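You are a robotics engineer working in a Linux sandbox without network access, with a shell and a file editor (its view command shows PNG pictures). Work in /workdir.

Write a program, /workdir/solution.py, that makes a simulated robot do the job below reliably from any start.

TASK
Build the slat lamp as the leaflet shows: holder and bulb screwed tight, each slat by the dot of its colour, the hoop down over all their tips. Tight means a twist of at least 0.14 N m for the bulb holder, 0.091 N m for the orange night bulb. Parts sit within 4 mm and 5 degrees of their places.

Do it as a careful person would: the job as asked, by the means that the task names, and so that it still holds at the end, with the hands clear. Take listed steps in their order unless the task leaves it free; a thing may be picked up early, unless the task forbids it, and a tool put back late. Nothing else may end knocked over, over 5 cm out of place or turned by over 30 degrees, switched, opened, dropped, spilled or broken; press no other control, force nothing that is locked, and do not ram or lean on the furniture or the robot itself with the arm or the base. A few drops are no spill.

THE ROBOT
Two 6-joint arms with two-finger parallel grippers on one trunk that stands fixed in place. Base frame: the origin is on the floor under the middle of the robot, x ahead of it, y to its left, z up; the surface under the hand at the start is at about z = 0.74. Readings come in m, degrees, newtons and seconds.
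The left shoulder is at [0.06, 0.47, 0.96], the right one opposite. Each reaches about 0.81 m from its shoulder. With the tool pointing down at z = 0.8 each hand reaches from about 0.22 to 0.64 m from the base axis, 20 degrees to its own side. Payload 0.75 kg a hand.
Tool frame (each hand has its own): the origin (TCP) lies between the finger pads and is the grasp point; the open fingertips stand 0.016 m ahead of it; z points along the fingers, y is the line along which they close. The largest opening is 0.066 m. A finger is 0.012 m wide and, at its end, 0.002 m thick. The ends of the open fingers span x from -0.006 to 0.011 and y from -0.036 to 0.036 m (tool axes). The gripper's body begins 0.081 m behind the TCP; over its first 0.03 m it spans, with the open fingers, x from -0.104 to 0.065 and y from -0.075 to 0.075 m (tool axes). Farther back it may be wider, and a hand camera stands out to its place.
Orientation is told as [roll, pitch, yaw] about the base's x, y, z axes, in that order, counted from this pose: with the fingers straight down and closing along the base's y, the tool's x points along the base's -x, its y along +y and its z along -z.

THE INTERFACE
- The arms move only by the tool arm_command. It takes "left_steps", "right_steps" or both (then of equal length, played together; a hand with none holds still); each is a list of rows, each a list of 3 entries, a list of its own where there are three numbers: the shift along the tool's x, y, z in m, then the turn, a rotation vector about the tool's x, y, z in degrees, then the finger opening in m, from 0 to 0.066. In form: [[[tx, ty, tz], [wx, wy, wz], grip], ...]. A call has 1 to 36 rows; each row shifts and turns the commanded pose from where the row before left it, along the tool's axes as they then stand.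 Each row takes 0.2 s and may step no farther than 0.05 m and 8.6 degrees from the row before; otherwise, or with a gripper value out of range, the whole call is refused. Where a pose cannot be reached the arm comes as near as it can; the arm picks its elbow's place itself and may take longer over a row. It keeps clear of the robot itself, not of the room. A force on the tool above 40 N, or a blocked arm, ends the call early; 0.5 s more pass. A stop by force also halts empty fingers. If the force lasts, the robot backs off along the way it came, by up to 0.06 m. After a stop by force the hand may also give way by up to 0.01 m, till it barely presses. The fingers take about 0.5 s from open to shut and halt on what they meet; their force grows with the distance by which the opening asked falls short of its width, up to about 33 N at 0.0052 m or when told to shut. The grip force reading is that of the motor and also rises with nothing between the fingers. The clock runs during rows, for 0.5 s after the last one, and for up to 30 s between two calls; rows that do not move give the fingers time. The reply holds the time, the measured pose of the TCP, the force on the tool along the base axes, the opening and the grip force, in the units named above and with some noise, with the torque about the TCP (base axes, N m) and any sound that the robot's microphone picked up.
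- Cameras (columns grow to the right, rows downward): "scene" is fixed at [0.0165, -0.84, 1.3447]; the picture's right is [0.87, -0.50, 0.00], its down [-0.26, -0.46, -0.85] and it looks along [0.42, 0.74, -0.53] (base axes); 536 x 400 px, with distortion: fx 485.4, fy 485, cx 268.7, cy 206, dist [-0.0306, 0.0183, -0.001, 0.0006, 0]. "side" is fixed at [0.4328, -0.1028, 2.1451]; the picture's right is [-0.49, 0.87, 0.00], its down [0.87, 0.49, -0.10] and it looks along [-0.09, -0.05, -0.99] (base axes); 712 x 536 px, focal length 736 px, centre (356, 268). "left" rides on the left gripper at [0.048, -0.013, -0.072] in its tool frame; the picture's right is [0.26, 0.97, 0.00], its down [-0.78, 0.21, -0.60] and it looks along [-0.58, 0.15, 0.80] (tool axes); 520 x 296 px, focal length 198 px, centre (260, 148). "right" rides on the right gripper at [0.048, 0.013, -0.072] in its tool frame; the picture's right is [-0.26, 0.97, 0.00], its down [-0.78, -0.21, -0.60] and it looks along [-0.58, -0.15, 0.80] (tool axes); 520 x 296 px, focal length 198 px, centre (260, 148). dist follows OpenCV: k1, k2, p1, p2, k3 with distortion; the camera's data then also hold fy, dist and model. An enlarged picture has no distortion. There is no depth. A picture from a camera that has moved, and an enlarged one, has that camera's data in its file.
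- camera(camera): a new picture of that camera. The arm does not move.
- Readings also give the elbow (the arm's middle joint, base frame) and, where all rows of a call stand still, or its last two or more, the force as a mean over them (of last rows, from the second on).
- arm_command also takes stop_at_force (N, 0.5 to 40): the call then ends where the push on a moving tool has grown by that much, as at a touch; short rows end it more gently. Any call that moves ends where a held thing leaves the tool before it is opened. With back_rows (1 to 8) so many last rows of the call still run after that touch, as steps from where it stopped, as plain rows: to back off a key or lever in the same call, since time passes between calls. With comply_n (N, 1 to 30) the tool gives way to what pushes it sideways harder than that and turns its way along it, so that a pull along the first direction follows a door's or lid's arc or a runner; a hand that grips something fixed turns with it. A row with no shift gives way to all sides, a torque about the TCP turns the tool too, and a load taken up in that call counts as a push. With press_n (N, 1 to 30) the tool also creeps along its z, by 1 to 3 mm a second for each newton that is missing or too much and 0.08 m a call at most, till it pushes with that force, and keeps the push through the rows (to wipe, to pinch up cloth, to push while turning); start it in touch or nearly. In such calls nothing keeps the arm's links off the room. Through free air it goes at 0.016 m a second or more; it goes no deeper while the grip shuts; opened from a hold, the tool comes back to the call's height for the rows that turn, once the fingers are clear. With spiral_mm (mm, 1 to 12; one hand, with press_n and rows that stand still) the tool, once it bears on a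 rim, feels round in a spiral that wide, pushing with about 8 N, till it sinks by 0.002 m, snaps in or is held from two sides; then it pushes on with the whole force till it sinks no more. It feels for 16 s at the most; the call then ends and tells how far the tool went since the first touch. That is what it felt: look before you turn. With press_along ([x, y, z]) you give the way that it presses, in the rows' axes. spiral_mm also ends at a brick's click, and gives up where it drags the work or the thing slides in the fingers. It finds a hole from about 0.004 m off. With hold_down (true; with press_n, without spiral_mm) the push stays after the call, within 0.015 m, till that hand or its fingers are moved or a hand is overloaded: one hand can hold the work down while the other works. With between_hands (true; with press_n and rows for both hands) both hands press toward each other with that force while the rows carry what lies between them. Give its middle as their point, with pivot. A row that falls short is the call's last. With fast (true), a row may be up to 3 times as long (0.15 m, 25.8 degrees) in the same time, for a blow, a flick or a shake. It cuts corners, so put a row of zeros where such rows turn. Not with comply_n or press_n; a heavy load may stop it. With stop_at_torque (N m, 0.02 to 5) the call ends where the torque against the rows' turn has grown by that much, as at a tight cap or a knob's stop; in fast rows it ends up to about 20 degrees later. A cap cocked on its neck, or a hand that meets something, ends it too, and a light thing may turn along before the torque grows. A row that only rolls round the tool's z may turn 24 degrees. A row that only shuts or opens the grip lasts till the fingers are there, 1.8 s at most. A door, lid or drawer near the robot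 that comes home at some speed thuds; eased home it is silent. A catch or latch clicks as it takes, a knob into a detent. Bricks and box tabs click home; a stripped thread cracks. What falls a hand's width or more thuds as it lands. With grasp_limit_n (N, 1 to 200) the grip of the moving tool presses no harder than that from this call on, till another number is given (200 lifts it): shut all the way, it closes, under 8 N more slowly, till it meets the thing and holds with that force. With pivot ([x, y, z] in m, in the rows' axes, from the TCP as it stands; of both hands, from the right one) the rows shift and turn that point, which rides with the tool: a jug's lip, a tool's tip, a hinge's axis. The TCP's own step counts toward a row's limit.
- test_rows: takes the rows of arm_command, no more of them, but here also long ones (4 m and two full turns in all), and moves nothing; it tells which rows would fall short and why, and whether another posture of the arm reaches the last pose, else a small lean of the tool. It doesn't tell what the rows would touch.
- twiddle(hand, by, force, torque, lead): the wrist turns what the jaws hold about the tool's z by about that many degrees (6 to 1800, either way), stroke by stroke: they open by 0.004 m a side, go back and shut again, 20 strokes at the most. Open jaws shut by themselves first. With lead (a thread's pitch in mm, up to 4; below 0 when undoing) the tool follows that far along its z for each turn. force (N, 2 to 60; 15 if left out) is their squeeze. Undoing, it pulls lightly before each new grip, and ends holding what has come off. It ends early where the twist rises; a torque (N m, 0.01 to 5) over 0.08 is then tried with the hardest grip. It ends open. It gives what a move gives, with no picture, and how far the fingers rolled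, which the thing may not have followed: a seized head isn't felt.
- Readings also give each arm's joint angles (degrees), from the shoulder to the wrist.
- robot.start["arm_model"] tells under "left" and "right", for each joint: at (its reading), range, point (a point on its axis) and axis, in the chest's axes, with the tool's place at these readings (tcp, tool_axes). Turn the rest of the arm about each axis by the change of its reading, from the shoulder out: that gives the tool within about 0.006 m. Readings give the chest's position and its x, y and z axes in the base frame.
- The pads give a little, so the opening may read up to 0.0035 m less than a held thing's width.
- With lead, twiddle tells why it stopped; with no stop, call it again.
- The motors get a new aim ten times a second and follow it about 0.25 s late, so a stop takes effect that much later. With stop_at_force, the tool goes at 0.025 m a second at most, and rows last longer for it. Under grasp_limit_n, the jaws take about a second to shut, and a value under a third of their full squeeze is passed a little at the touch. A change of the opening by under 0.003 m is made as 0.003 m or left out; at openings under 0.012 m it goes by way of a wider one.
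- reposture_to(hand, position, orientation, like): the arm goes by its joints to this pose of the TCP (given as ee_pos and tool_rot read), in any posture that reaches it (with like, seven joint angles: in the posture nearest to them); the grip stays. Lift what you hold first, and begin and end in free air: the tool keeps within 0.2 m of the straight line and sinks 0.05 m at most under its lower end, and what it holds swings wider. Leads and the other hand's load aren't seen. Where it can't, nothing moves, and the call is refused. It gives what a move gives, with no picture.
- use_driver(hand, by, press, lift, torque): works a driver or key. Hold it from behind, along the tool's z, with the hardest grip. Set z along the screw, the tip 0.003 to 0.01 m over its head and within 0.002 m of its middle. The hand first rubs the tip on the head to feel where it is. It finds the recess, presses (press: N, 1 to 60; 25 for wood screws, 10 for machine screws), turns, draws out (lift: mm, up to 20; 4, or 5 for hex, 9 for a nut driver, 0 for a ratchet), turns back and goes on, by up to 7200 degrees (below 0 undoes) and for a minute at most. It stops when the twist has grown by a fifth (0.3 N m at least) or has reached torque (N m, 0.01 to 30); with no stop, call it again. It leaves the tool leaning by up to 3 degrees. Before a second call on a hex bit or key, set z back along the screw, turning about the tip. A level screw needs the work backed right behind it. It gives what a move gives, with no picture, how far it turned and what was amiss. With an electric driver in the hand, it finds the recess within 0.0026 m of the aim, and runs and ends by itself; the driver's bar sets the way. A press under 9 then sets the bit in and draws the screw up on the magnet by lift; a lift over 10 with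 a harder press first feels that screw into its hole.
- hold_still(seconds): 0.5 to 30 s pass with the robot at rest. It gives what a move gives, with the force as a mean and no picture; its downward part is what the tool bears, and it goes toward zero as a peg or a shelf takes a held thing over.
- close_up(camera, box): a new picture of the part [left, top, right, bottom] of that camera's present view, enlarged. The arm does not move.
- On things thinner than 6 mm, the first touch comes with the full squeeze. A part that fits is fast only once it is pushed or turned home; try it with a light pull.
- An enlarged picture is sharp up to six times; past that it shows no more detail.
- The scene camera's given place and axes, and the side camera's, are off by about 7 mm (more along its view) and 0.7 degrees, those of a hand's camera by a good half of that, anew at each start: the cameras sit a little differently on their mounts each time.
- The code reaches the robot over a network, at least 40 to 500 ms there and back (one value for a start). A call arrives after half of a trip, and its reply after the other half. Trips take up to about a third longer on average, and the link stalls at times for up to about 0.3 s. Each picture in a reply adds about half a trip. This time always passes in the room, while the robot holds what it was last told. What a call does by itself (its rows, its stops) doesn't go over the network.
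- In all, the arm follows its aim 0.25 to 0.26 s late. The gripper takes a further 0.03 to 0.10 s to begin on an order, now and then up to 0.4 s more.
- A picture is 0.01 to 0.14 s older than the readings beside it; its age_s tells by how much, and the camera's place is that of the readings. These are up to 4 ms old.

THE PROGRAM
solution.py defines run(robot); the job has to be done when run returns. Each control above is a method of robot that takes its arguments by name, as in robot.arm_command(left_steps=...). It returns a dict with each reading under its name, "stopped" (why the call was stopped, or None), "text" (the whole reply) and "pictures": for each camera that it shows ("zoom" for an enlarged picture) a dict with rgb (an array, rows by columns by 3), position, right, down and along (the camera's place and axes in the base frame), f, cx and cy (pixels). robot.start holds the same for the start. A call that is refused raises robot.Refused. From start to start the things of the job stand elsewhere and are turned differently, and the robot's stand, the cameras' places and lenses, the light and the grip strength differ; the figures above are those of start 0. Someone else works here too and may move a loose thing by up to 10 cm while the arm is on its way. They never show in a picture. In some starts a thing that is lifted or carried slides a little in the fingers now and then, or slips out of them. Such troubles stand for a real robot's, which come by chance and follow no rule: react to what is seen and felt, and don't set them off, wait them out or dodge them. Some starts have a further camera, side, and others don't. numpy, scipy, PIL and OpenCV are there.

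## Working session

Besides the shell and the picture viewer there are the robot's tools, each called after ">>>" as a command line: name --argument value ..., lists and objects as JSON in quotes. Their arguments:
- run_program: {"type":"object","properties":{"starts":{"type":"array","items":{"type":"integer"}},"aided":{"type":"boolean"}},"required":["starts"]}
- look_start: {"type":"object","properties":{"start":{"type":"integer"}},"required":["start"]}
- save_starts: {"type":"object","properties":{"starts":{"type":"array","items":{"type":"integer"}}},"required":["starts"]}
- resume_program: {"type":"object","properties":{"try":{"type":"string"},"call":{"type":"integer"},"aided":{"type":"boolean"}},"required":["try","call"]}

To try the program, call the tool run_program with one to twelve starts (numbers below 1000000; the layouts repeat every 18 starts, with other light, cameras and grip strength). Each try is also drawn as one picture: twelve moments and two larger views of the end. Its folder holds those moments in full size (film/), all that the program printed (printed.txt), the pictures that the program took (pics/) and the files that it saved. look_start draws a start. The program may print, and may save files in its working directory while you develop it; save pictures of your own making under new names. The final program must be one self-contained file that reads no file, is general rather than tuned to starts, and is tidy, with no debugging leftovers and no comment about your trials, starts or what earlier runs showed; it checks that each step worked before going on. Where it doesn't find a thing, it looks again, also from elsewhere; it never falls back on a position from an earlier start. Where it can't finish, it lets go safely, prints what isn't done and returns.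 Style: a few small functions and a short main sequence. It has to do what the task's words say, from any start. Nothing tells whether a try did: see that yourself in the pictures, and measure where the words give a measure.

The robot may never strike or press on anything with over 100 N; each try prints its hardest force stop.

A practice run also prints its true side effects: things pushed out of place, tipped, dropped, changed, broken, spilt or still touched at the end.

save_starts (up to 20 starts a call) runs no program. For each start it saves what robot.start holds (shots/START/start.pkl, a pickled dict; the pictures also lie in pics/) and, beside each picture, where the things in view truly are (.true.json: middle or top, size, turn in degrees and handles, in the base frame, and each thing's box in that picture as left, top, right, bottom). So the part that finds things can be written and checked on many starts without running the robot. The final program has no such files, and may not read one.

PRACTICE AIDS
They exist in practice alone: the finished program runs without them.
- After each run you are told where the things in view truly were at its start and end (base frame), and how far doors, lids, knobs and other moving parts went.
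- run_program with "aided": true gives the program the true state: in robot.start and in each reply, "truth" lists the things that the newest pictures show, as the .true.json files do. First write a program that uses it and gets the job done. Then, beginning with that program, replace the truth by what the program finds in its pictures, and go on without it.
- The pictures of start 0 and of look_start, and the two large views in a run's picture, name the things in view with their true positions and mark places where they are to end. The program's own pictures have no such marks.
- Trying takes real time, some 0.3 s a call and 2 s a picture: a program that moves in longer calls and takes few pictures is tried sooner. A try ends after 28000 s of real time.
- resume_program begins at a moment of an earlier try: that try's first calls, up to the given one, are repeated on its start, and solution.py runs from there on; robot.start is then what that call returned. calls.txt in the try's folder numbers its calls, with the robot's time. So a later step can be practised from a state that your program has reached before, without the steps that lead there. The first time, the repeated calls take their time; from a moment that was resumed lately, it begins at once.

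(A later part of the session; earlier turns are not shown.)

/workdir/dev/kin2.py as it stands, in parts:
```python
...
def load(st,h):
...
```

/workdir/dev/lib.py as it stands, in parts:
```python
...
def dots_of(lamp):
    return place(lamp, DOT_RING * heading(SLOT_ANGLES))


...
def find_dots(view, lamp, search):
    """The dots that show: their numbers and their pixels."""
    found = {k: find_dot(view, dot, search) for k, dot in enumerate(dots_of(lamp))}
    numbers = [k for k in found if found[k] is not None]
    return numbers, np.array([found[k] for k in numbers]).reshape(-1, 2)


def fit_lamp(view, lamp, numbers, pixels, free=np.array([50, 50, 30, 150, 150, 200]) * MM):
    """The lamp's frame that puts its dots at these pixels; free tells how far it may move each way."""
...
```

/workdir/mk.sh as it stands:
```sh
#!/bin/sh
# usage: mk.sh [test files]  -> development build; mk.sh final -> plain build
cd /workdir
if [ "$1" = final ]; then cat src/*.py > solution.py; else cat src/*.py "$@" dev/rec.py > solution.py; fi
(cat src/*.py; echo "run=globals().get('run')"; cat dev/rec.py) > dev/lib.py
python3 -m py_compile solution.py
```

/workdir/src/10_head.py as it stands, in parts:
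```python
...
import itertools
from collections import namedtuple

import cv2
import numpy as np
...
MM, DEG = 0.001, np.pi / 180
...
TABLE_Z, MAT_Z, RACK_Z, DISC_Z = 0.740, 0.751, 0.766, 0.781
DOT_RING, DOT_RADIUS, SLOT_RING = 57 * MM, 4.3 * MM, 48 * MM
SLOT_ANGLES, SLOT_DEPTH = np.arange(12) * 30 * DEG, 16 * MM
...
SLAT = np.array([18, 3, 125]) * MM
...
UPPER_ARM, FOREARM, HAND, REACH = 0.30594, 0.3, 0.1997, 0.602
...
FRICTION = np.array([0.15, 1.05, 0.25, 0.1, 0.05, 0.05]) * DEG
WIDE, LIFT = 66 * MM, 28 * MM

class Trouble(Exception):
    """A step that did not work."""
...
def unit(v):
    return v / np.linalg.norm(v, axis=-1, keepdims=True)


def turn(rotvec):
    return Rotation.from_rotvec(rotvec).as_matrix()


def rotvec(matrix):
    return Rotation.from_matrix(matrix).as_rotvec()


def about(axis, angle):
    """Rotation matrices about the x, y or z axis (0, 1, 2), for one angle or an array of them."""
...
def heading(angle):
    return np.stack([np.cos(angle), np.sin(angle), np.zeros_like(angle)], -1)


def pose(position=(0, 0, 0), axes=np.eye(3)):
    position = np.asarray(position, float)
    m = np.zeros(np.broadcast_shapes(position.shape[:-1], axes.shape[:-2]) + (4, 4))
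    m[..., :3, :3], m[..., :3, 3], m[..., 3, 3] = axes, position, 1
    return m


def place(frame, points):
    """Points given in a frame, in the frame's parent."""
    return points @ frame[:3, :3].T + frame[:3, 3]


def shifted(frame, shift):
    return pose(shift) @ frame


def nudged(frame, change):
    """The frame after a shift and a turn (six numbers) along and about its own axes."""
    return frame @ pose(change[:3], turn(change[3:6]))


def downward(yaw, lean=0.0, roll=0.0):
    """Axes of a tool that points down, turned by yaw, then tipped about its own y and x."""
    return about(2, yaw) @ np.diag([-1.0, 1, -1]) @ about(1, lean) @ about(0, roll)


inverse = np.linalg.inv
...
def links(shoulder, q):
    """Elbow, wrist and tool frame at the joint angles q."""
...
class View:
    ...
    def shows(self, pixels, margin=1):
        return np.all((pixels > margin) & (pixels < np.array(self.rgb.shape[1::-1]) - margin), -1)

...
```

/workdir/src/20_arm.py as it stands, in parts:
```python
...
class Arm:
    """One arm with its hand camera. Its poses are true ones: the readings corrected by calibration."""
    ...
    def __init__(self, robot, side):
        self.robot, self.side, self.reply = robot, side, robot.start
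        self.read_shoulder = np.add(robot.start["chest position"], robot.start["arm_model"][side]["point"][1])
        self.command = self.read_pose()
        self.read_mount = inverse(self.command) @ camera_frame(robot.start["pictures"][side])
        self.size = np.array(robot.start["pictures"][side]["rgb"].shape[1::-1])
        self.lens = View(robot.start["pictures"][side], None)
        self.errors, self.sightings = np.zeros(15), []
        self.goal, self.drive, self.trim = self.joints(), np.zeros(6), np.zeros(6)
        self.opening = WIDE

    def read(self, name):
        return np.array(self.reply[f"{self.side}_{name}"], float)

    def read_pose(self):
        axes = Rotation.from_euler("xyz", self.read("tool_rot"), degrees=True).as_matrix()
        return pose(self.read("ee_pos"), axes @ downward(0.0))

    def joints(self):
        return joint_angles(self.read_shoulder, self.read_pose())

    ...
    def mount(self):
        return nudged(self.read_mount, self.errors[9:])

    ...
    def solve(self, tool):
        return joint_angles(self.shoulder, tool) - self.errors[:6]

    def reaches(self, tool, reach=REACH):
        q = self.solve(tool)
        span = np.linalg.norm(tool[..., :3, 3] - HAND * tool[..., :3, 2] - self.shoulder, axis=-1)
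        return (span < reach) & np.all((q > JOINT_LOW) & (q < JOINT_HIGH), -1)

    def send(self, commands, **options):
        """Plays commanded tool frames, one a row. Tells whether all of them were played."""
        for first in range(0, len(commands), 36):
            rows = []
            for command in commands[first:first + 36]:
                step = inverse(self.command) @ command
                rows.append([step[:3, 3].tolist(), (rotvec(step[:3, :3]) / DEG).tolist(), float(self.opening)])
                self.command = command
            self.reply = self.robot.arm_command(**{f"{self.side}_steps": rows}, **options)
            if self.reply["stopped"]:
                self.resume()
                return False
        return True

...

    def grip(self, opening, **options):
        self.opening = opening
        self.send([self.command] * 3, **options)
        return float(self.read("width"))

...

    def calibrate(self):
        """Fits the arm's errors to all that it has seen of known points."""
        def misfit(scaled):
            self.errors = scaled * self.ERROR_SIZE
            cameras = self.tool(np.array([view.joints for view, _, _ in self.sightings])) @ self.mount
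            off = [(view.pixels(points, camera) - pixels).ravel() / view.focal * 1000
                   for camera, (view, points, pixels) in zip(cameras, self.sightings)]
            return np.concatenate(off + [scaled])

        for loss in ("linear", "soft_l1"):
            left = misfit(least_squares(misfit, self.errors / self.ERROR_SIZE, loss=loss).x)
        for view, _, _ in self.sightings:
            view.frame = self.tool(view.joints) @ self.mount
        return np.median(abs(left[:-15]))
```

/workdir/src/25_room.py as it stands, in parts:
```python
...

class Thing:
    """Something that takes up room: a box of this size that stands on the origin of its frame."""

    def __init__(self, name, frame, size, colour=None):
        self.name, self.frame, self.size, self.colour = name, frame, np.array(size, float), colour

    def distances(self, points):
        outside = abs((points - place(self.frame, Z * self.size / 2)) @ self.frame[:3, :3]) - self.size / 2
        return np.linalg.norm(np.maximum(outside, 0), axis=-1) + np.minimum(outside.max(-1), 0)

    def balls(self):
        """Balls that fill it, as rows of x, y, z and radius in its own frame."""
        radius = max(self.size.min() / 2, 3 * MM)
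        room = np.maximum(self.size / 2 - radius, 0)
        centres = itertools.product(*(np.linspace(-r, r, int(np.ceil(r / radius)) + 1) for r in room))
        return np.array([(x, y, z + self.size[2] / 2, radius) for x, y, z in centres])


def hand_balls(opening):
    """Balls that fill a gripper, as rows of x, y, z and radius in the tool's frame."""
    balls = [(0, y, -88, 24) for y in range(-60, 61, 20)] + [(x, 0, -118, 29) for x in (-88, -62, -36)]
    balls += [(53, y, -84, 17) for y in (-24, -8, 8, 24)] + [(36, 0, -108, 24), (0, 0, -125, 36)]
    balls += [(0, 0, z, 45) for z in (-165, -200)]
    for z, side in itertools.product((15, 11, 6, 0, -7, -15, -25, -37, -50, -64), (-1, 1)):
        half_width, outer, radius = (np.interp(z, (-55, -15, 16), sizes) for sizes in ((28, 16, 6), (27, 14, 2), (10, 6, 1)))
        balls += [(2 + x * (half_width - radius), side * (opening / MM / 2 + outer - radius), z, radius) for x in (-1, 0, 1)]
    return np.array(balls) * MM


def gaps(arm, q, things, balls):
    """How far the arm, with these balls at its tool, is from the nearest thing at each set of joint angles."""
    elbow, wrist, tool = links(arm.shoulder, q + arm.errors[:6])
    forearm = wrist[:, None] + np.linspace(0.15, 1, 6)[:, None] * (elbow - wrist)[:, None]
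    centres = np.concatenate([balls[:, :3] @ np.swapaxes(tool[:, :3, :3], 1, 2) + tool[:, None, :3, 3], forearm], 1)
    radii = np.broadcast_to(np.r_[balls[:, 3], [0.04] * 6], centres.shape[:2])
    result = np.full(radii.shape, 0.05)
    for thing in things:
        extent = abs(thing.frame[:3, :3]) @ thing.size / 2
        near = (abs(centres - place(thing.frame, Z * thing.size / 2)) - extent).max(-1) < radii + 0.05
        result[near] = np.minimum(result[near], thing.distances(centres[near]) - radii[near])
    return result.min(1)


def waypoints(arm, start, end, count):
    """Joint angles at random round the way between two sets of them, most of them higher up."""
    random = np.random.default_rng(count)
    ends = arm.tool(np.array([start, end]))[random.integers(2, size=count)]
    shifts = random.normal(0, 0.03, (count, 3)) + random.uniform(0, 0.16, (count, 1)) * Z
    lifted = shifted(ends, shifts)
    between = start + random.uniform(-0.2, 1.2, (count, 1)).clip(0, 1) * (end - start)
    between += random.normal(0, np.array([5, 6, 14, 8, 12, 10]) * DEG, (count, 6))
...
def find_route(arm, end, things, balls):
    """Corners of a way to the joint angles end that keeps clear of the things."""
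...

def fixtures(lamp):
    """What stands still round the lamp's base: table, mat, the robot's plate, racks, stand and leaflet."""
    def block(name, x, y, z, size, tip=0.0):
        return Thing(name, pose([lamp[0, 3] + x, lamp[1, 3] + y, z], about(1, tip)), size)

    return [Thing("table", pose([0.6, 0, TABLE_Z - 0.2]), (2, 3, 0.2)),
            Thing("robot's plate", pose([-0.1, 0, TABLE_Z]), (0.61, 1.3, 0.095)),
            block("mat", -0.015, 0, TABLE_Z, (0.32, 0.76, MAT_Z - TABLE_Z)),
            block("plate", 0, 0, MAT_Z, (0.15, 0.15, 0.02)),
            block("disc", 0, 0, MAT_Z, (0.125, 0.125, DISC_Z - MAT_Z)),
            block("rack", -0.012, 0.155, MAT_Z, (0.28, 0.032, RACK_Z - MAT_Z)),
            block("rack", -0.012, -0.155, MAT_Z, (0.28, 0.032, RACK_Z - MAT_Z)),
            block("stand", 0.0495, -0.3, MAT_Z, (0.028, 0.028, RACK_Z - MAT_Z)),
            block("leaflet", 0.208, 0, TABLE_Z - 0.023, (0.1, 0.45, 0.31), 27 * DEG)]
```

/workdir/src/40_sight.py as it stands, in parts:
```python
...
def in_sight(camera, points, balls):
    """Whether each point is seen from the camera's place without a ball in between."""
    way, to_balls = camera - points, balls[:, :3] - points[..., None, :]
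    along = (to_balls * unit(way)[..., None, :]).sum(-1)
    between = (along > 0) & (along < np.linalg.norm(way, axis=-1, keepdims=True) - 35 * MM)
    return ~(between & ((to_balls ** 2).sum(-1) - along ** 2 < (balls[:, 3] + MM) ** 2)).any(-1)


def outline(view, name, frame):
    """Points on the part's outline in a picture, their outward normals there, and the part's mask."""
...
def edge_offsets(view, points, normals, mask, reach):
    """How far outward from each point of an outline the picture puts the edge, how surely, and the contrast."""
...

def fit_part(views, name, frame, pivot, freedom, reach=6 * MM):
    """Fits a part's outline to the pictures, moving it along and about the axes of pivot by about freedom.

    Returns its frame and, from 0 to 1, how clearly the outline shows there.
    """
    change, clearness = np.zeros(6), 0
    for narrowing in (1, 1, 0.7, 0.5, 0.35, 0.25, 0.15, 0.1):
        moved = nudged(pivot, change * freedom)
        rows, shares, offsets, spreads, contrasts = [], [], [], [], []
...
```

```bash
cd /workdir && cp -r src dev/src_old1 && python3 - <<'E'
s=open('src/20_arm.py').read()
a=s.index('        self.errors, self.sightings'); b=s.index('    def read(self')
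s=s[:a]+'''        self.errors, self.sightings = np.zeros(15), []
        self.goal, self.drive, self.moves_since_stop = self.joints(), np.zeros(6), np.inf
        self.opening, self.load, self.hold, self.parked = WIDE, None, None, False

'''+s[b:]
a=s.index('    def send(self'); b=s.index('    def grip(self')
s=s[:a]+'''    def balls(self):
        """Balls that fill the hand and what it holds, in the tool's frame."""
        balls = hand_balls(self.opening)
        return balls if self.load is None else np.r_[balls, place_balls(self.hold, self.load.balls)]

    def body(self):
        """Boxes round upper arm, forearm, hand and fingers."""
        elbow, wrist, tool = links(self.shoulder, self.joints() + self.errors[:6])
        return [beam(self.shoulder, elbow, 0.09), beam(elbow, wrist, 0.08),
                Thing("hand", tool @ pose([-0.022, 0, -0.24]), (0.19, 0.165, 0.176)),
                Thing("fingers", tool @ pose([0, 0, -0.064]), (0.06, self.opening + 0.054, 0.08))]

    def send(self, commands, **options):
        """Plays commanded tool frames, one a row."""
        for first in range(0, len(commands), 36):
            rows = []
            for command in commands[first:first + 36]:
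                step = inverse(self.command) @ command
                rows.append([step[:3, 3].tolist(), (rotvec(step[:3, :3]) / DEG).tolist(), float(self.opening)])
                self.command = command
            self.reply = self.robot.arm_command(**{f"{self.side}_steps": rows}, **options)
            if self.load is not None:
                self.load.frame = self.tool() @ self.hold
            if self.reply["stopped"]:
                self.command, self.goal, self.moves_since_stop = self.read_pose(), self.joints(), 0
                raise Trouble(f"the {self.side} arm {self.reply['stopped']}")

    def follow(self, path):
        """Runs through joint angles, one set a row, leading each joint by what its friction holds back."""
        commands, self.parked = [], False
        for q in list(path) + [path[-1]]:
            change = q - self.goal
            self.drive = np.where(abs(change) > 0.02 * DEG, np.sign(change), self.drive)
            commands.append(links(self.read_shoulder, q + FRICTION * self.drive)[2])
            self.goal = q
        self.send(commands)

    def catch_up(self):
        """A stop leaves the commanded pose in doubt; the ends of the next free moves tell where it is."""
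        self.moves_since_stop += 1
        self.goal = self.goal + (self.joints() - self.goal) / min(self.moves_since_stop, 4 if self.moves_since_stop < 12 else np.inf)
        self.command = links(self.read_shoulder, self.goal + FRICTION * self.drive)[2]

    def swing(self, *corners):
        """Moves through sets of joint angles, easing in and out of each."""
        path, start = [], self.goal
        for end in corners:
            tools = self.tool(np.linspace(start, end, 9))
            steps = inverse(tools[:-1]) @ tools[1:]
            rows = 8 * max(np.linalg.norm(steps[:, :3, 3], axis=1).max() / 0.022,
                           np.linalg.norm(rotvec(steps[:, :3, :3]), axis=1).max() / (4.8 * DEG))
            ease = (1 - np.cos(np.linspace(0, np.pi, int(rows) + 4)[1:])) / 2
            path += list(start + ease[:, None] * (end - start))
            start = end
        self.follow(path)
        self.catch_up()

    def slide(self, target, step=5 * MM):
        """Moves the tool in a straight line."""
        start = self.tool(self.goal)
        shift, spin = target[:3, 3] - start[:3, 3], rotvec(target[:3, :3] @ start[:3, :3].T)
        rows = int(max(np.linalg.norm(shift) / step, np.linalg.norm(spin) / (3 * DEG))) + 1
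        part = np.linspace(0, 1, rows + 1)[1:, None]
        self.follow(self.solve(pose(start[:3, 3] + part * shift, turn(part * spin) @ start[:3, :3])))

    def rise(self, height=LIFT):
        self.slide(shifted(self.tool(self.goal), height * Z))
        self.catch_up()

    def steer(self, target, height, hold=np.eye(4)):
        """Brings the tool, or a frame that it holds, down to a height over target. Tells what it is off then."""
        def miss():
            return (self.tool() @ hold - target)[:3, 3] - height * Z

        shift = -miss() * [0.8, 0.8, 1]
        self.slide(shifted(self.tool(self.goal), np.r_[shift[:2], min(shift[2], -0.3 * MM)]))
        return miss()

'''+s[b:]
s=s.replace("min(self.moves_since_stop, 4 if self.moves_since_stop < 12 else np.inf)","self.moves_since_stop")
a=s.index('    def calibrate(self')
s=s[:a]+'''    def calibrate(self, lamp, loose):
        """Fits the arm's errors to all that it has seen of the lamp's dots; if loose, the lamp's frame too."""
        def misfit(scaled):
            self.errors = scaled[:15] * self.ERROR_SIZE
            dots = dots_of(nudged(lamp, scaled[15:] * freedom))
            cameras = self.tool(np.array([view.joints for view, _, _ in self.sightings])) @ self.mount
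            off = [(view.pixels(dots[numbers], camera) - pixels).ravel() / view.focal * 1000
                   for camera, (view, numbers, pixels) in zip(cameras, self.sightings)]
            return np.concatenate(off + [scaled])

        freedom = np.array([0.1, 0.1, 0, 0, 0, 10 * DEG]) * loose
        best = np.r_[self.errors / self.ERROR_SIZE, np.zeros(6)]
        for loss in ("linear", "soft_l1"):
            best = least_squares(misfit, best, loss=loss).x
        misfit(best)
        for view, _, _ in self.sightings:
            view.frame = self.tool(view.joints) @ self.mount
        return nudged(lamp, best[15:] * freedom)


'''
open('src/20_arm.py','w').write(s)

s=open('src/25_room.py').read()
a=s.index('class Thing'); b=s.index('def hand_balls')
s=s[:a]+'''class Thing:
    """Something that takes up room: a box of this size that stands on the origin of its frame."""

    def __init__(self, name, frame, size, colour=None):
        self.name, self.frame, self.size, self.colour = name, frame, np.array(size, float), colour
        self.on_lamp = False

    def distances(self, points):
        outside = abs((points - self.middle) @ self.frame[:3, :3]) - self.size / 2
        return np.linalg.norm(np.maximum(outside, 0), axis=-1) + np.minimum(outside.max(-1), 0)

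    @property
    def middle(self):
        return place(self.frame, Z * self.size / 2)

    @property
    def corners(self):
        return place(self.frame, np.array(list(itertools.product((-0.5, 0.5), (-0.5, 0.5), (0, 1)))) * self.size)

    @cached_property
    def balls(self):
        """Balls that fill it, as rows of x, y, z and radius in its own frame."""
        radius = max(self.size.min() / 2, 3 * MM)
        room = np.maximum(self.size / 2 - radius, 0)
        centres = itertools.product(*(np.linspace(-r, r, int(np.ceil(r / radius)) + 1) for r in room))
        return np.array([(x, y, z + self.size[2] / 2, radius) for x, y, z in centres])


def place_balls(frame, balls):
    return np.c_[place(frame, balls[:, :3]), balls[:, 3]]


def beam(start, end, width):
    return Thing("arm", pose(start, pointing(end - start)), (width, width, np.linalg.norm(end - start)))


'''+s[b:]
s=s.replace("abs(centres - place(thing.frame, Z * thing.size / 2))","abs(centres - thing.middle)")
s=s.replace('''def fixtures(lamp):''','''def fixtures(board):''').replace("pose([lamp[0, 3] + x, lamp[1, 3] + y, z], about(1, tip))","board @ pose([x, y, z - DISC_Z], about(1, tip))")
open('src/25_room.py','w').write(s)

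s=open('src/10_head.py').read()
s=s.replace("from collections import namedtuple\n","from collections import namedtuple\nfrom functools import cached_property\n")
s=s.replace('''def downward(''','''def pointing(direction):
    """Axes with z along a direction that is not plumb, and x as far up as it can be."""
    z = unit(direction)
    y = unit(np.cross(z, Z))
    return np.stack([np.cross(y, z), y, z], -1)


def downward(''')
open('src/10_head.py','w').write(s)

s=open('src/40_sight.py').read()
a=s.index('def fit_part')
s=s[:a]+'''def outline_misfit(view, name, frame, pivot, freedom, reach):
    """For each point of the outline: how the freedoms move it, its share, and what edge_offsets finds."""
    points, normals, mask = outline(view, name, frame)
    if len(points) < 10:
        return np.zeros((0, 10))
    scale = view.focal / np.linalg.norm(points - view.frame[:3, 3], axis=1).mean()
    tries = [view.pixels(place(nudged(pivot, 0.01 * step) @ inverse(pivot), points)) for step in np.diag(freedom)]
    slopes = ((np.array(tries) - view.pixels(points)) * normals).sum(-1).T / 0.01
    shares = 1 / np.exp(30 * (normals @ normals.T - 1)).sum(1)  # short sides count as much as long ones
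    return np.column_stack([slopes, shares, *edge_offsets(view, points, normals, mask, max(reach * scale, 4))])


def fit_part(views, name, frame, pivot, freedom, starts=1):
    """Fits a part's outline to the pictures, moving it along and about the axes of pivot by about freedom.

    Returns its frame and, from 0 to 1, how clearly the outline shows there.
    """
    best = (frame, 0)
    for change in np.random.default_rng(0).normal(0, 1, (starts, 6)) * (np.arange(starts)[:, None] > 0):
        for reach in np.array([6, 6, 4, 3, 2, 1.5, 1, 0.6]) * MM:
            moved = nudged(pivot, change * freedom)
            table = np.concatenate([outline_misfit(view, name, moved @ inverse(pivot) @ frame, moved, freedom, reach) for view in views])
            slopes, (shares, offsets, spreads, contrasts), step = table[:, :6], table[:, 6:].T, np.zeros(6)
            for loose in (6, 3, 2):
                weights = 3 * shares / (spreads ** 2 + ((offsets - slopes @ step) / loose) ** 2)
                step = np.linalg.solve(slopes.T * weights @ slopes + np.eye(6), slopes.T * weights @ offsets - change)
            change = change + step
        clearness = contrasts.sum() / (len(contrasts) + 2) - 0.002 * change @ change
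        if clearness > best[1]:
            best = (nudged(pivot, change * freedom) @ inverse(pivot) @ frame, clearness)
    return best


'''
open('src/40_sight.py','w').write(s)
E
cat > src/50_moves.py <<'E'
# ---------------------------------------------------------------- choosing how to move a thing

Grasp = namedtuple("Grasp", "tool cost width opening")  # tool: the tool's frame in the thing's
Move = namedtuple("Move", "cost arm source grasp target")


def pinch(point, axes):
    """The tool frame that has the middle of the fingers' ends at a point."""
    return pose(point - axes @ np.array([3, 0, 9]) * MM, axes)


def slat_grasps():
    """Near the tip: by the faces, best with a lean at which the hand's camera sees the foot, or by the edges."""
    grasps = []
    for lean, flip in itertools.product(range(-70, 71, 5), (0, 180)):
        cost = abs(lean + 5) / 12 + 3 * (not -15 <= lean <= 10)
        for depth in (6, 12):
            tool = pinch(Z * (SLAT[2] - depth * MM), downward(flip * DEG, lean * DEG))
            grasps.append(Grasp(tool, cost + (depth < 10), SLAT[1], 13 * MM))
        tool = pinch(Z * (SLAT[2] - 13 * MM), downward((flip + 90) * DEG, lean * DEG))
        grasps.append(Grasp(tool, cost + 12, SLAT[0], 24 * MM))
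    return grasps


def round_grasps(height, width, extra=0):
    """Across a round body at a height on its axis, with the hand tipped from its top end by any angle."""
    return [Grasp(pinch(height * Z, about(2, spin * DEG) @ downward(flip * np.pi, (1 - 2 * flip) * tip * DEG)),
                  abs(spin) / 20 + abs(tip - 55) / 30 + extra, width, width + 12 * MM)
            for tip, flip, spin in itertools.product(range(35, 140, 10), (0, 1), range(-24, 25, 12))]


def hoop_grasps():
    """By the wall, with one finger inside."""
    return [Grasp(pinch(np.array([0, 48.5, 9]) * MM, downward(flip * DEG, lean * DEG)), abs(lean) / 15, 22 * MM, 34 * MM)
            for lean, flip in itertools.product(range(-60, 61, 10), (0, 180))]


def likenesses(name, frame):
    """The frames in which a part takes up the same room in the same way."""
    if name == "slat":
        return frame @ pose(axes=about(2, np.array([0, np.pi])))
    if abs(frame[2, 2]) > 0.8:
        return frame @ pose(axes=about(2, np.arange(24) * 15 * DEG))
    return pose(frame[:3, 3], pointing(frame[:3, 2]))[None]


def awkwardness(arm, tools, opening, things):
    """What speaks against the hand going straight down to each of these frames; infinite where it cannot."""
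    both = np.stack([tools, shifted(tools, LIFT * Z)])
    possible = arm.reaches(both).all(0) & (tools[..., 2, 2] < -0.3)
    cost = np.full(possible.shape, np.inf)
    if possible.any():
        q = arm.solve(both[:, possible])
        gap = gaps(arm, q.reshape(-1, 6), things, hand_balls(opening)).reshape(2, -1).min(0) / MM
        strain = np.maximum(0, 25 * DEG - q[1, :, 2]) * 8 + np.maximum(0, 25 * DEG - q[0, :, 4]) * 8
        cost[possible] = np.where(gap > -1, 20 / (abs(gap) + 2) + 20 * (gap < 0), np.inf) + strain + 0.2 * abs(q[0, :, 3:]) @ [1, 0, 1]
    return cost


def plan_move(arms, thing, target, things, rests=np.zeros((0, 4, 4))):
    """The first move of the least awkward way to the target, by way of the rests if that helps."""
    grasps, others = KINDS[thing.name].grasps, [other for other in things if other is not thing]
    sources, targets = likenesses(thing.name, thing.frame), likenesses(thing.name, target)
    frames = np.r_[sources, targets, rests]
    choices = list(itertools.product(arms, grasps))
    costs = np.zeros((len(frames), len(choices)))
    for arm, opening in {(arm, grasp.opening) for arm, grasp in choices}:
        alike = [k for k, choice in enumerate(choices) if choice[0] is arm and choice[1].opening == opening]
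        costs[:, alike] = awkwardness(arm, frames[:, None] @ np.array([choices[k][1].tool for k in alike]), opening, others)
    costs += [(grasp.cost + (arm is not arms[0]) + 6) / 2 for arm, grasp in choices]
    steps = np.array([(row + costs).min(1) for row in costs])
    to_go = dijkstra(steps, indices=len(sources) + np.arange(len(targets)), min_only=True)
    totals = (steps + to_go)[:len(sources), len(sources):]
    start, end = np.add(np.unravel_index(totals.argmin(), totals.shape), (0, len(sources)))
    arm, grasp = choices[(costs[start] + costs[end]).argmin()]
    return Move(totals.min(), arm, frames[start], grasp, frames[end])


def slot_frame(slot):
    """The frame of a slat in a slot, in the lamp's frame."""
    return pose(SLOT_RING * heading(SLOT_ANGLES[slot]) - SLOT_DEPTH * Z, about(2, SLOT_ANGLES[slot] + np.pi / 2))


# Per part: its box, the ways to take it, the grip's force and how far it enters what takes it.
Kind = namedtuple("Kind", "size grasps force entry")
KINDS = {"slat": Kind(SLAT, slat_grasps(), 200, SLOT_DEPTH),
         "holder": Kind(np.array([29.5, 29.5, 38]) * MM, round_grasps(21 * MM, 29.5 * MM), 200, 3.5 * MM),
         "bulb": Kind(np.array([25.5, 25.5, 60]) * MM, round_grasps(37 * MM, 25.5 * MM) + round_grasps(11 * MM, 13 * MM, 3), 200, 13.4 * MM),
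         "hoop": Kind(np.array([119, 119, 15]) * MM, hoop_grasps(), 200, 8 * MM)}


E
cat > src/60_look.py <<'E'
# ---------------------------------------------------------------- the room: getting about and looking

class Room:
    """The arms, and all that is known of where things are."""

    def __init__(self, robot):
        self.arms = [Arm(robot, "right"), Arm(robot, "left")]
        self.lamp = self.board = None  # the lamp's base stands in stops on a board, and both can shift
        self.parts = []

    def other(self, arm):
        return self.arms[arm is self.arms[0]]

    def things(self):
        return fixtures(self.board) + self.parts

    def obstacles(self, arm):
        return [thing for thing in self.things() if thing is not arm.load] + self.other(arm).body()

    def hiding(self, subject):
        """Balls that fill the hands and all the parts but one."""
        hands = [place_balls(arm.tool(), hand_balls(float(arm.read("width")))) for arm in self.arms]
        return np.concatenate(hands + [place_balls(part.frame, part.balls) for part in self.parts if part is not subject])

    def move_lamp(self, lamp):
        shift = pose((lamp - self.lamp)[:3, 3])
        for part in self.parts:
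            if all(part is not arm.load for arm in self.arms):
                part.frame = (lamp @ inverse(self.lamp) if part.on_lamp else shift) @ part.frame
        self.lamp, self.board = lamp, shift @ self.board


def park(room, arm):
    if not arm.parked:
        spot = pose([0.3, arm.read_shoulder[1], 1.05], downward(0.0))
        arm.swing(*find_route(arm, arm.solve(spot), room.obstacles(arm), arm.balls()))
        arm.parked = True


def travel(room, arm, tool):
    """Brings a hand to a frame by a free way, with the other one out of the way unless it holds something."""
    if room.other(arm).load is None:
        park(room, room.other(arm))
    arm.swing(*find_route(arm, arm.solve(tool), room.obstacles(arm), arm.balls()))


def vantages(arm, point, distances):
    """Tool frames within reach that aim the hand's camera at a point, and the directions from it to the camera."""
    bearing, tilt, spin, distance = np.array(list(itertools.product(
        range(0, 360, 20), range(5, 80, 12), range(0, 360, 30), distances))).T
    gaze = about(2, bearing * DEG) @ about(1, np.pi - tilt * DEG) @ about(2, spin * DEG)
    axes = gaze @ about(1, 22 * DEG)
    tools = pose(point - distance[:, None] * gaze[:, :, 2] - axes @ arm.mount[:3, 3], axes)
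    possible = arm.reaches(tools, REACH - 8 * MM)
    return tools[possible], -gaze[possible, :, 2], distance[possible]


def find_vantage(room, arms, points, subject, wish):
    """The arm and tool frame that see the points best; wish gives the cost of each direction to look from."""
    best, hiding = (np.inf, None, None), room.hiding(subject)
    for arm in arms:
        tools, directions, distances = vantages(arm, points.mean(0), (0.18, 0.24, 0.31, 0.39))
        q = arm.solve(tools)
        costs = wish(directions) + 6 * distances + 0.15 * abs(q - arm.goal).sum(1) + 0.5 * arm.parked
        things = room.obstacles(arm) + [Thing("clutter", pose([0.6, 0, TABLE_Z]), (2, 3, 0.09))]
        order = np.argsort(costs)[:400]
        for k in order[gaps(arm, q[order], things, arm.balls()) > 18 * MM] if len(order) else ():
            if costs[k] < best[0]:
                cost = costs[k] + 6 * np.mean(~in_sight((tools[k] @ arm.mount)[:3, 3], points, hiding))
                best = min(best, (cost, arm, tools[k]), key=lambda choice: choice[0])
    if best[1] is None:
        raise Trouble("there is no place to look from")
    return best[1:]


def padded(points, margin):
    return (points[:, None] + margin * np.r_[np.eye(3), -np.eye(3)]).reshape(-1, 3)


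def look(room, arm, points, subject=None):
    """An enlarged picture of the points that knows what may hide the subject in it."""
    view = arm.look(points)
    balls = room.hiding(subject)
    depth = (balls[:, :3] - view.frame[:3, 3]) @ view.frame[:3, 2]
    view.hiding = balls[(depth > 0) & view.shows(view.pixels(balls[:, :3]), -(view.focal * balls[:, 3] / depth)[:, None])]
    return view


def look_from(room, arms, points, subject, wish, margin=20 * MM):
    arm, tool = find_vantage(room, arms, points, subject, wish)
    travel(room, arm, tool)
    return look(room, arm, padded(points, margin), subject)


def sees(room, arm, tool, points, subject):
    """Which of the points the hand's camera would see with the tool at a frame."""
    camera = tool @ arm.mount
    parts = [place_balls(part.frame, part.balls) for part in room.parts if part is not subject]
    balls = np.concatenate(parts + [place_balls(tool, hand_balls(float(arm.read("width"))))])
    return arm.lens.shows(arm.lens.pixels(points, camera), 5) & in_sight(camera[:3, 3], points, balls)


def follow_lamp(room, arm):
    """Finds the lamp's base anew by those of its dots that this hand's camera sees."""
    dots = dots_of(room.lamp)
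    shown = sees(room, arm, arm.tool(), dots, None)
    if shown.sum() >= 3:
        view = arm.look(padded(dots[shown], 12 * MM))
        numbers, pixels = find_dots(view, room.lamp, 5 * MM)
        if len(numbers) >= 3:
            room.move_lamp(fit_lamp(view, room.lamp, numbers, pixels, np.array([3 * MM, 3 * MM, 0, 0, 0, 0.7 * DEG])))


E
cat > src/70_handle.py <<'E'
# ---------------------------------------------------------------- taking and putting

def refit(thing, views, starts=1):
    """Corrects the frame of a thing at rest by its outline in pictures, and tells whether it is there."""
    if thing.name == "slat" and thing.frame[2, 2] > 0.95:
        pivot, freedom = thing.frame, np.array([1.5 * MM, 1.5 * MM, 0.3 * MM, 1.5 * DEG, 0.7 * DEG, DEG])
    else:
        pivot, freedom = pose(thing.middle), np.array([4 * MM, 4 * MM, 0.5 * MM, 0.5 * DEG, 0.5 * DEG, 6 * DEG])
    frame, clearness = fit_part(views, thing.name, thing.frame, pivot, freedom, starts)
    if clearness > CLEAR:
        thing.frame = frame
    return clearness > CLEAR


def take(room, thing, move):
    """Grips a thing and lifts it, after a last look at it."""
    arm, thing.frame = move.arm, move.source
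    arm.opening = move.grasp.opening
    travel(room, arm, shifted(thing.frame @ move.grasp.tool, LIFT * Z))
    if not refit(thing, [look(room, arm, padded(thing.corners, 8 * MM), thing)], 4):
        raise Trouble(f"the {thing.name} is not where it was")
    tool = thing.frame @ move.grasp.tool
    arm.slide(shifted(tool, (LIFT - 6 * MM) * Z))
    for height in (12 * MM, 5 * MM, 0):
        if arm.steer(tool, height)[2] > 3 * MM:
            raise Trouble(f"the fingers met something over the {thing.name}")
    if abs(arm.grip(0, grasp_limit_n=KINDS[thing.name].force) + 1.2 * MM - move.grasp.width) > 1.6 * MM:
        raise Trouble(f"the fingers missed the {thing.name}")
    off = inverse(arm.tool()) @ tool
    arm.load, arm.hold = thing, pose(off[:3, 3] * [1, 0, 1]) @ inverse(move.grasp.tool)
    arm.opening, thing.on_lamp = 0, False
    arm.rise()


def telling_points(thing):
    """What has to be seen of a held thing to know where its lower end is."""
    return place(thing.frame, np.array([[-8, 0, 0], [8, 0, 0]]) * MM)


def measure_load(room, arm, watched):
    """Finds how the thing sits in the fingers: with this hand's camera, or if watched with the other's."""
    thing, watcher = arm.load, room.other(arm)
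    pivot = arm.tool() @ pose(np.array([3, 0, 9]) * MM)
    if watched:
        across = arm.tool()[:3, 1]
        view = look_from(room, [watcher], np.r_[telling_points(thing), [thing.middle]], thing, lambda way: 4 * (1 - abs(way @ across)))
        follow_lamp(room, watcher)
        park(room, watcher)
    else:
        view = look(room, arm, padded(thing.corners[::2] if thing.name == "slat" else thing.corners, 12 * MM), thing)
        follow_lamp(room, arm)
    frame, clearness = fit_part([view], thing.name, thing.frame, pivot, np.array([1.5 * MM, 0.4 * MM, 1.5 * MM, 0.6 * DEG, 2.5 * DEG, 0.6 * DEG]), 8)
    if clearness > CLEAR:
        thing.frame, arm.hold = frame, inverse(arm.tool()) @ frame
    return clearness > CLEAR


def staging(room, arm, target):
    """Where to wait with the load beside its target, and whether the hand's own camera sees enough of it there."""
    sideways = np.array([0, 20, -20, 35, -35]) * MM
    frames = shifted(target, LIFT * Z + sideways[:, None] * target[:3, 1])
    tools = frames @ inverse(arm.hold)
    seen = np.array([sees(room, arm, tool, place(frame @ inverse(arm.load.frame), telling_points(arm.load)), arm.load).all()
                     for tool, frame in zip(tools, frames)])
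    room_left = np.minimum(gaps(arm, arm.solve(tools), room.obstacles(arm), arm.balls()), 11 * MM)
    best = np.argmax(room_left + 5 * MM * seen - abs(sideways) / 50 - ~arm.reaches(tools))
    return tools[best], seen[best]


def lower(arm, target, entry):
    """Lowers the load into its place by small steps, and tells whether it went all the way."""
    arm.slide(shifted(target, LIFT * Z) @ inverse(arm.hold))
    for height in np.array([7, 4, 3, 2.5, 2, 1.5, 1.5, 1.5, 1.5]) * MM:
        miss = arm.steer(target, entry + height, arm.hold)
        if miss[2] + height < 3 * MM and np.linalg.norm(miss[:2]) < 0.5 * MM:
            break
    for height in np.linspace(entry, -MM, int(entry / (5 * MM)) + 2)[1:]:
        if all(arm.steer(target, height, arm.hold)[2] > (2.6 if height < 0 else 1.8) * MM for _ in range(2)):
            return False
    return True


def put(room, move, entry):
    """Sets the load down at the move's target and lets go, once it has gone all the way there."""
    arm, thing, on_lamp = move.arm, move.arm.load, inverse(room.lamp) @ move.target
    for attempt in range(6):
        tool, seen = staging(room, arm, room.lamp @ on_lamp)
        travel(room, arm, tool)
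        measure_load(room, arm, watched=not seen or attempt % 3 == 2)
        if lower(arm, room.lamp @ on_lamp, entry):
            arm.grip(move.grasp.opening)
            arm.load, thing.frame = None, room.lamp @ on_lamp
            arm.rise()
            return
        arm.rise(LIFT + move.target[2, 3] - thing.frame[2, 3])
    raise Trouble(f"the {thing.name} does not go into its place")


E
sed -i 's/^WIDE, LIFT = 66 \* MM, 28 \* MM/WIDE, LIFT = 66 * MM, 28 * MM\nCLEAR = 0.55  # how clearly an outline has to show/' src/10_head.py
./mk.sh final && cat dev/rec.py | head -3
```

```text
import pickle as _pk, time as _tm, traceback as _tb
np.set_printoptions(precision=2,suppress=True,linewidth=190)
class Rec:
```

```bash
cd /workdir && cat runs/016_start1/printed.txt | cut -c1-900 | tail -12; echo; cat runs/017_start1/printed.txt | cut -c1-1500 | tail -12; echo; tail -2 runs/018_start1/printed.txt | cut -c1-900; sed -n '/^def run/,/^import pickle/p' runs/018_start1/solution.py
```

```text
shut -120.2 lag 0.23 tq -0.08  |    [stopped at call 118 arm_command stopped in row 14 (right hand): the torque grew by the amount asked; the commanded pose is now the measured one ]
False
stop -16.5 lag 0.00 tq -0.20  |  -14.5 lag 2.02 tq 0.18  |  -11.0 lag 2.47 tq 0.31  |  -6.9 lag 2.37 tq 0.32  |  -3.0 lag 2.50 tq 0.33  |  0.2 lag 3.33 tq 0.54  |  3.6 lag 3.84 tq 0.64  |  7.6 lag 3.87 tq 0.66  |  12.8 lag 2.69 tq 0.32  |  16.9 lag 2.54 tq 0.33  | checkpoint tight call 127
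 20.4 lag 3.11 tq 0.52  |  24.0 lag 3.44 tq 0.63  |  28.2 lag 3.33 tq 0.52  |  31.6 lag 3.90 tq 0.67  |  36.0 lag 3.46 tq 0.54  |  40.1 lag 3.39 tq 0.54  |  44.7 lag 2.76 tq 0.42  |  48.0 lag 3.45 tq 0.51  |  52.4 lag 3.07 tq 0.54  |  54.9 lag 4.54 tq 0.76  |  61.3 lag 2.23 tq 0.27  |  66.0 lag 1.47 tq 0.12  |  69.3 lag 2.22 tq 0.20  |  73.3 lag 2.24 tq 0.24  |  77.0 lag 2.50 tq 0.28  |  80.7 lag 2.76 tq 0.40  |  84.8 lag 2.73 tq 0.30  | 

    try: _run(r)
         ~~~~^^^
  File "solution.py", line 576, in run
    relay(w,R,B,[o[0]-.06,o[1]-.26,0.7635],280,(.028,.034,.04,.046),.033)
    ~~~~~^^^^^^^^^^^^^^^^^^^^^^^^^^^^^^^^^^^^^^^^^^^^^^^^^^^^^^^^^^^^^^^^
  File "solution.py", line 548, in relay
    g,tg=plan(w,R,H,G,cost,np.array([lying(c,az,H.size[2])]),op)
         ~~~~^^^^^^^^^^^^^^^^^^^^^^^^^^^^^^^^^^^^^^^^^^^^^^^^^^^
  File "solution.py", line 526, in plan
    put=targets[None]@G[:,None];b=np.minimum(gaps_at(w,arm,put,opening,[thing]),gaps_at(w,arm,shifted(put,up*Z),opening,[thing])).reshape(len(G),-1)
                                  ~~~~~~~~~~~~~~~~~~~~~~~~~~~~~~~~~~~~~~~~~~~~~~~~~~~~~~~~~~~~~~~~~~~~~~~~~~~~~~~~~~~~~~~~~~~~~~~~~~~~~~~^^^^^^^^^^^
ValueError: cannot reshape array of size 0 into shape (0,newaxis)

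checkpoint bulbstop call 186
 -118.8 lag 1.67 tq 0.19 z 67.7  |  -115.0 lag 1.93 tq 0.24 z 67.7  |  -110.9 lag 1.78 tq 0.27 z 67.7  |  -106.9 lag 1.80 tq 0.27 z 67.5  |  -102.8 lag 1.75 tq 0.30 z 67.3  |  -98.8 lag 1.73 tq 0.21 z 67.4  |  -94.3 lag 1.26 tq 0.15 z 67.7  |  -90.3 lag 1.23 tq 0.13 z 67.8  |  -86.2 lag 1.15 tq 0.07 z 67.8  |  -82.1 lag 1.01 tq 0.06 z 67.8  | checkpoint bulbtight call 198
def run(robot):
    w=restore('/workdir/runs/016_start1/ck_tight.pkl');R=w.R;o=w.lamp[:3,3]
    def roll(to,step=20,**k):
        q=R.goal.copy();n=int(abs(to*DEG-q[5])/(step*DEG))+1;P=np.tile(q,(n,1));P[:,5]=np.linspace(q[5],to*DEG,n+1)[1:];return R.follow(P,**k)
    def say(t):
        print(t,'%.1f lag %.2f tq %.2f z %.1f'%(R.joints()[5]/DEG,(R.goal-R.joints())[5]/DEG,R.read('wrist_torque')[2],(R.tool()[2,3]-o[2])/MM),[l for l in R.reply['text'].split('\n') if 'sound' in l or 'hear' in l] or '',end=' | ')
    R.grip(.042);R.slide(shifted(R.tool(R.goal),.05*Z));o+=[.001,-.001,0]
    [t for t in w.things if t.name=='bulb holder'][0].frame=pose(o)
    B=[t for t in w.things if 'night' in t.name][0];B.frame=lying([0.447,-0.475,0.763],150,0.06);B.size=np.array([.026,.026,.06])
    relay(w,R,B,[o[0]-.06,o[1]-.26,0.7635],280,(.011,),.024)
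    stand_up(w,R,B,(.038,),.038,.034,6)
    B.frame=pose(o+.026*Z);view_from(w,R,o+.04*Z,200,40,.2,.05)
    R.opening=.04;T=pose(o+.074*Z,downward(np.arange(24)*15*DEG));T=T[R.reaches(shifted(T,.04*Z))];T=T[np.argmin(abs(R.solve(T)[:,5]+2))]
    travel(w,R,shifted(T,.04*Z));servo(R,np.eye(4),T,(.02,.008,.003,0));OUT.append(('over',R.look()));checkpoint('bulb',w)
    for s in range(8):
        roll(-130);R.grip(0.0,grasp_limit_n=12);say('shut')
        ok=roll(130,10,stop_at_torque=0.06);say('turn');print()
        if not ok: break
        R.grip(0.04)
    a=R.joints()[5]/DEG;checkpoint('bulbstop',w)
    for k in range(10):
        a+=4;roll(a,4);say('')
    R.grip(.04);R.slide(shifted(R.tool(R.goal),.05*Z));checkpoint('bulbtight',w);view_from(w,R,o+.04*Z,200,40,.2,.05)
import pickle as _pk, time as _tm, traceback as _tb
def run(robot):
    r=Rec(robot); globals()['REC']=r
    try: _run(r)
    finally:
        _pk.dump((r.start,r.log),open('log.pkl','wb'));save('out',OUT)
```

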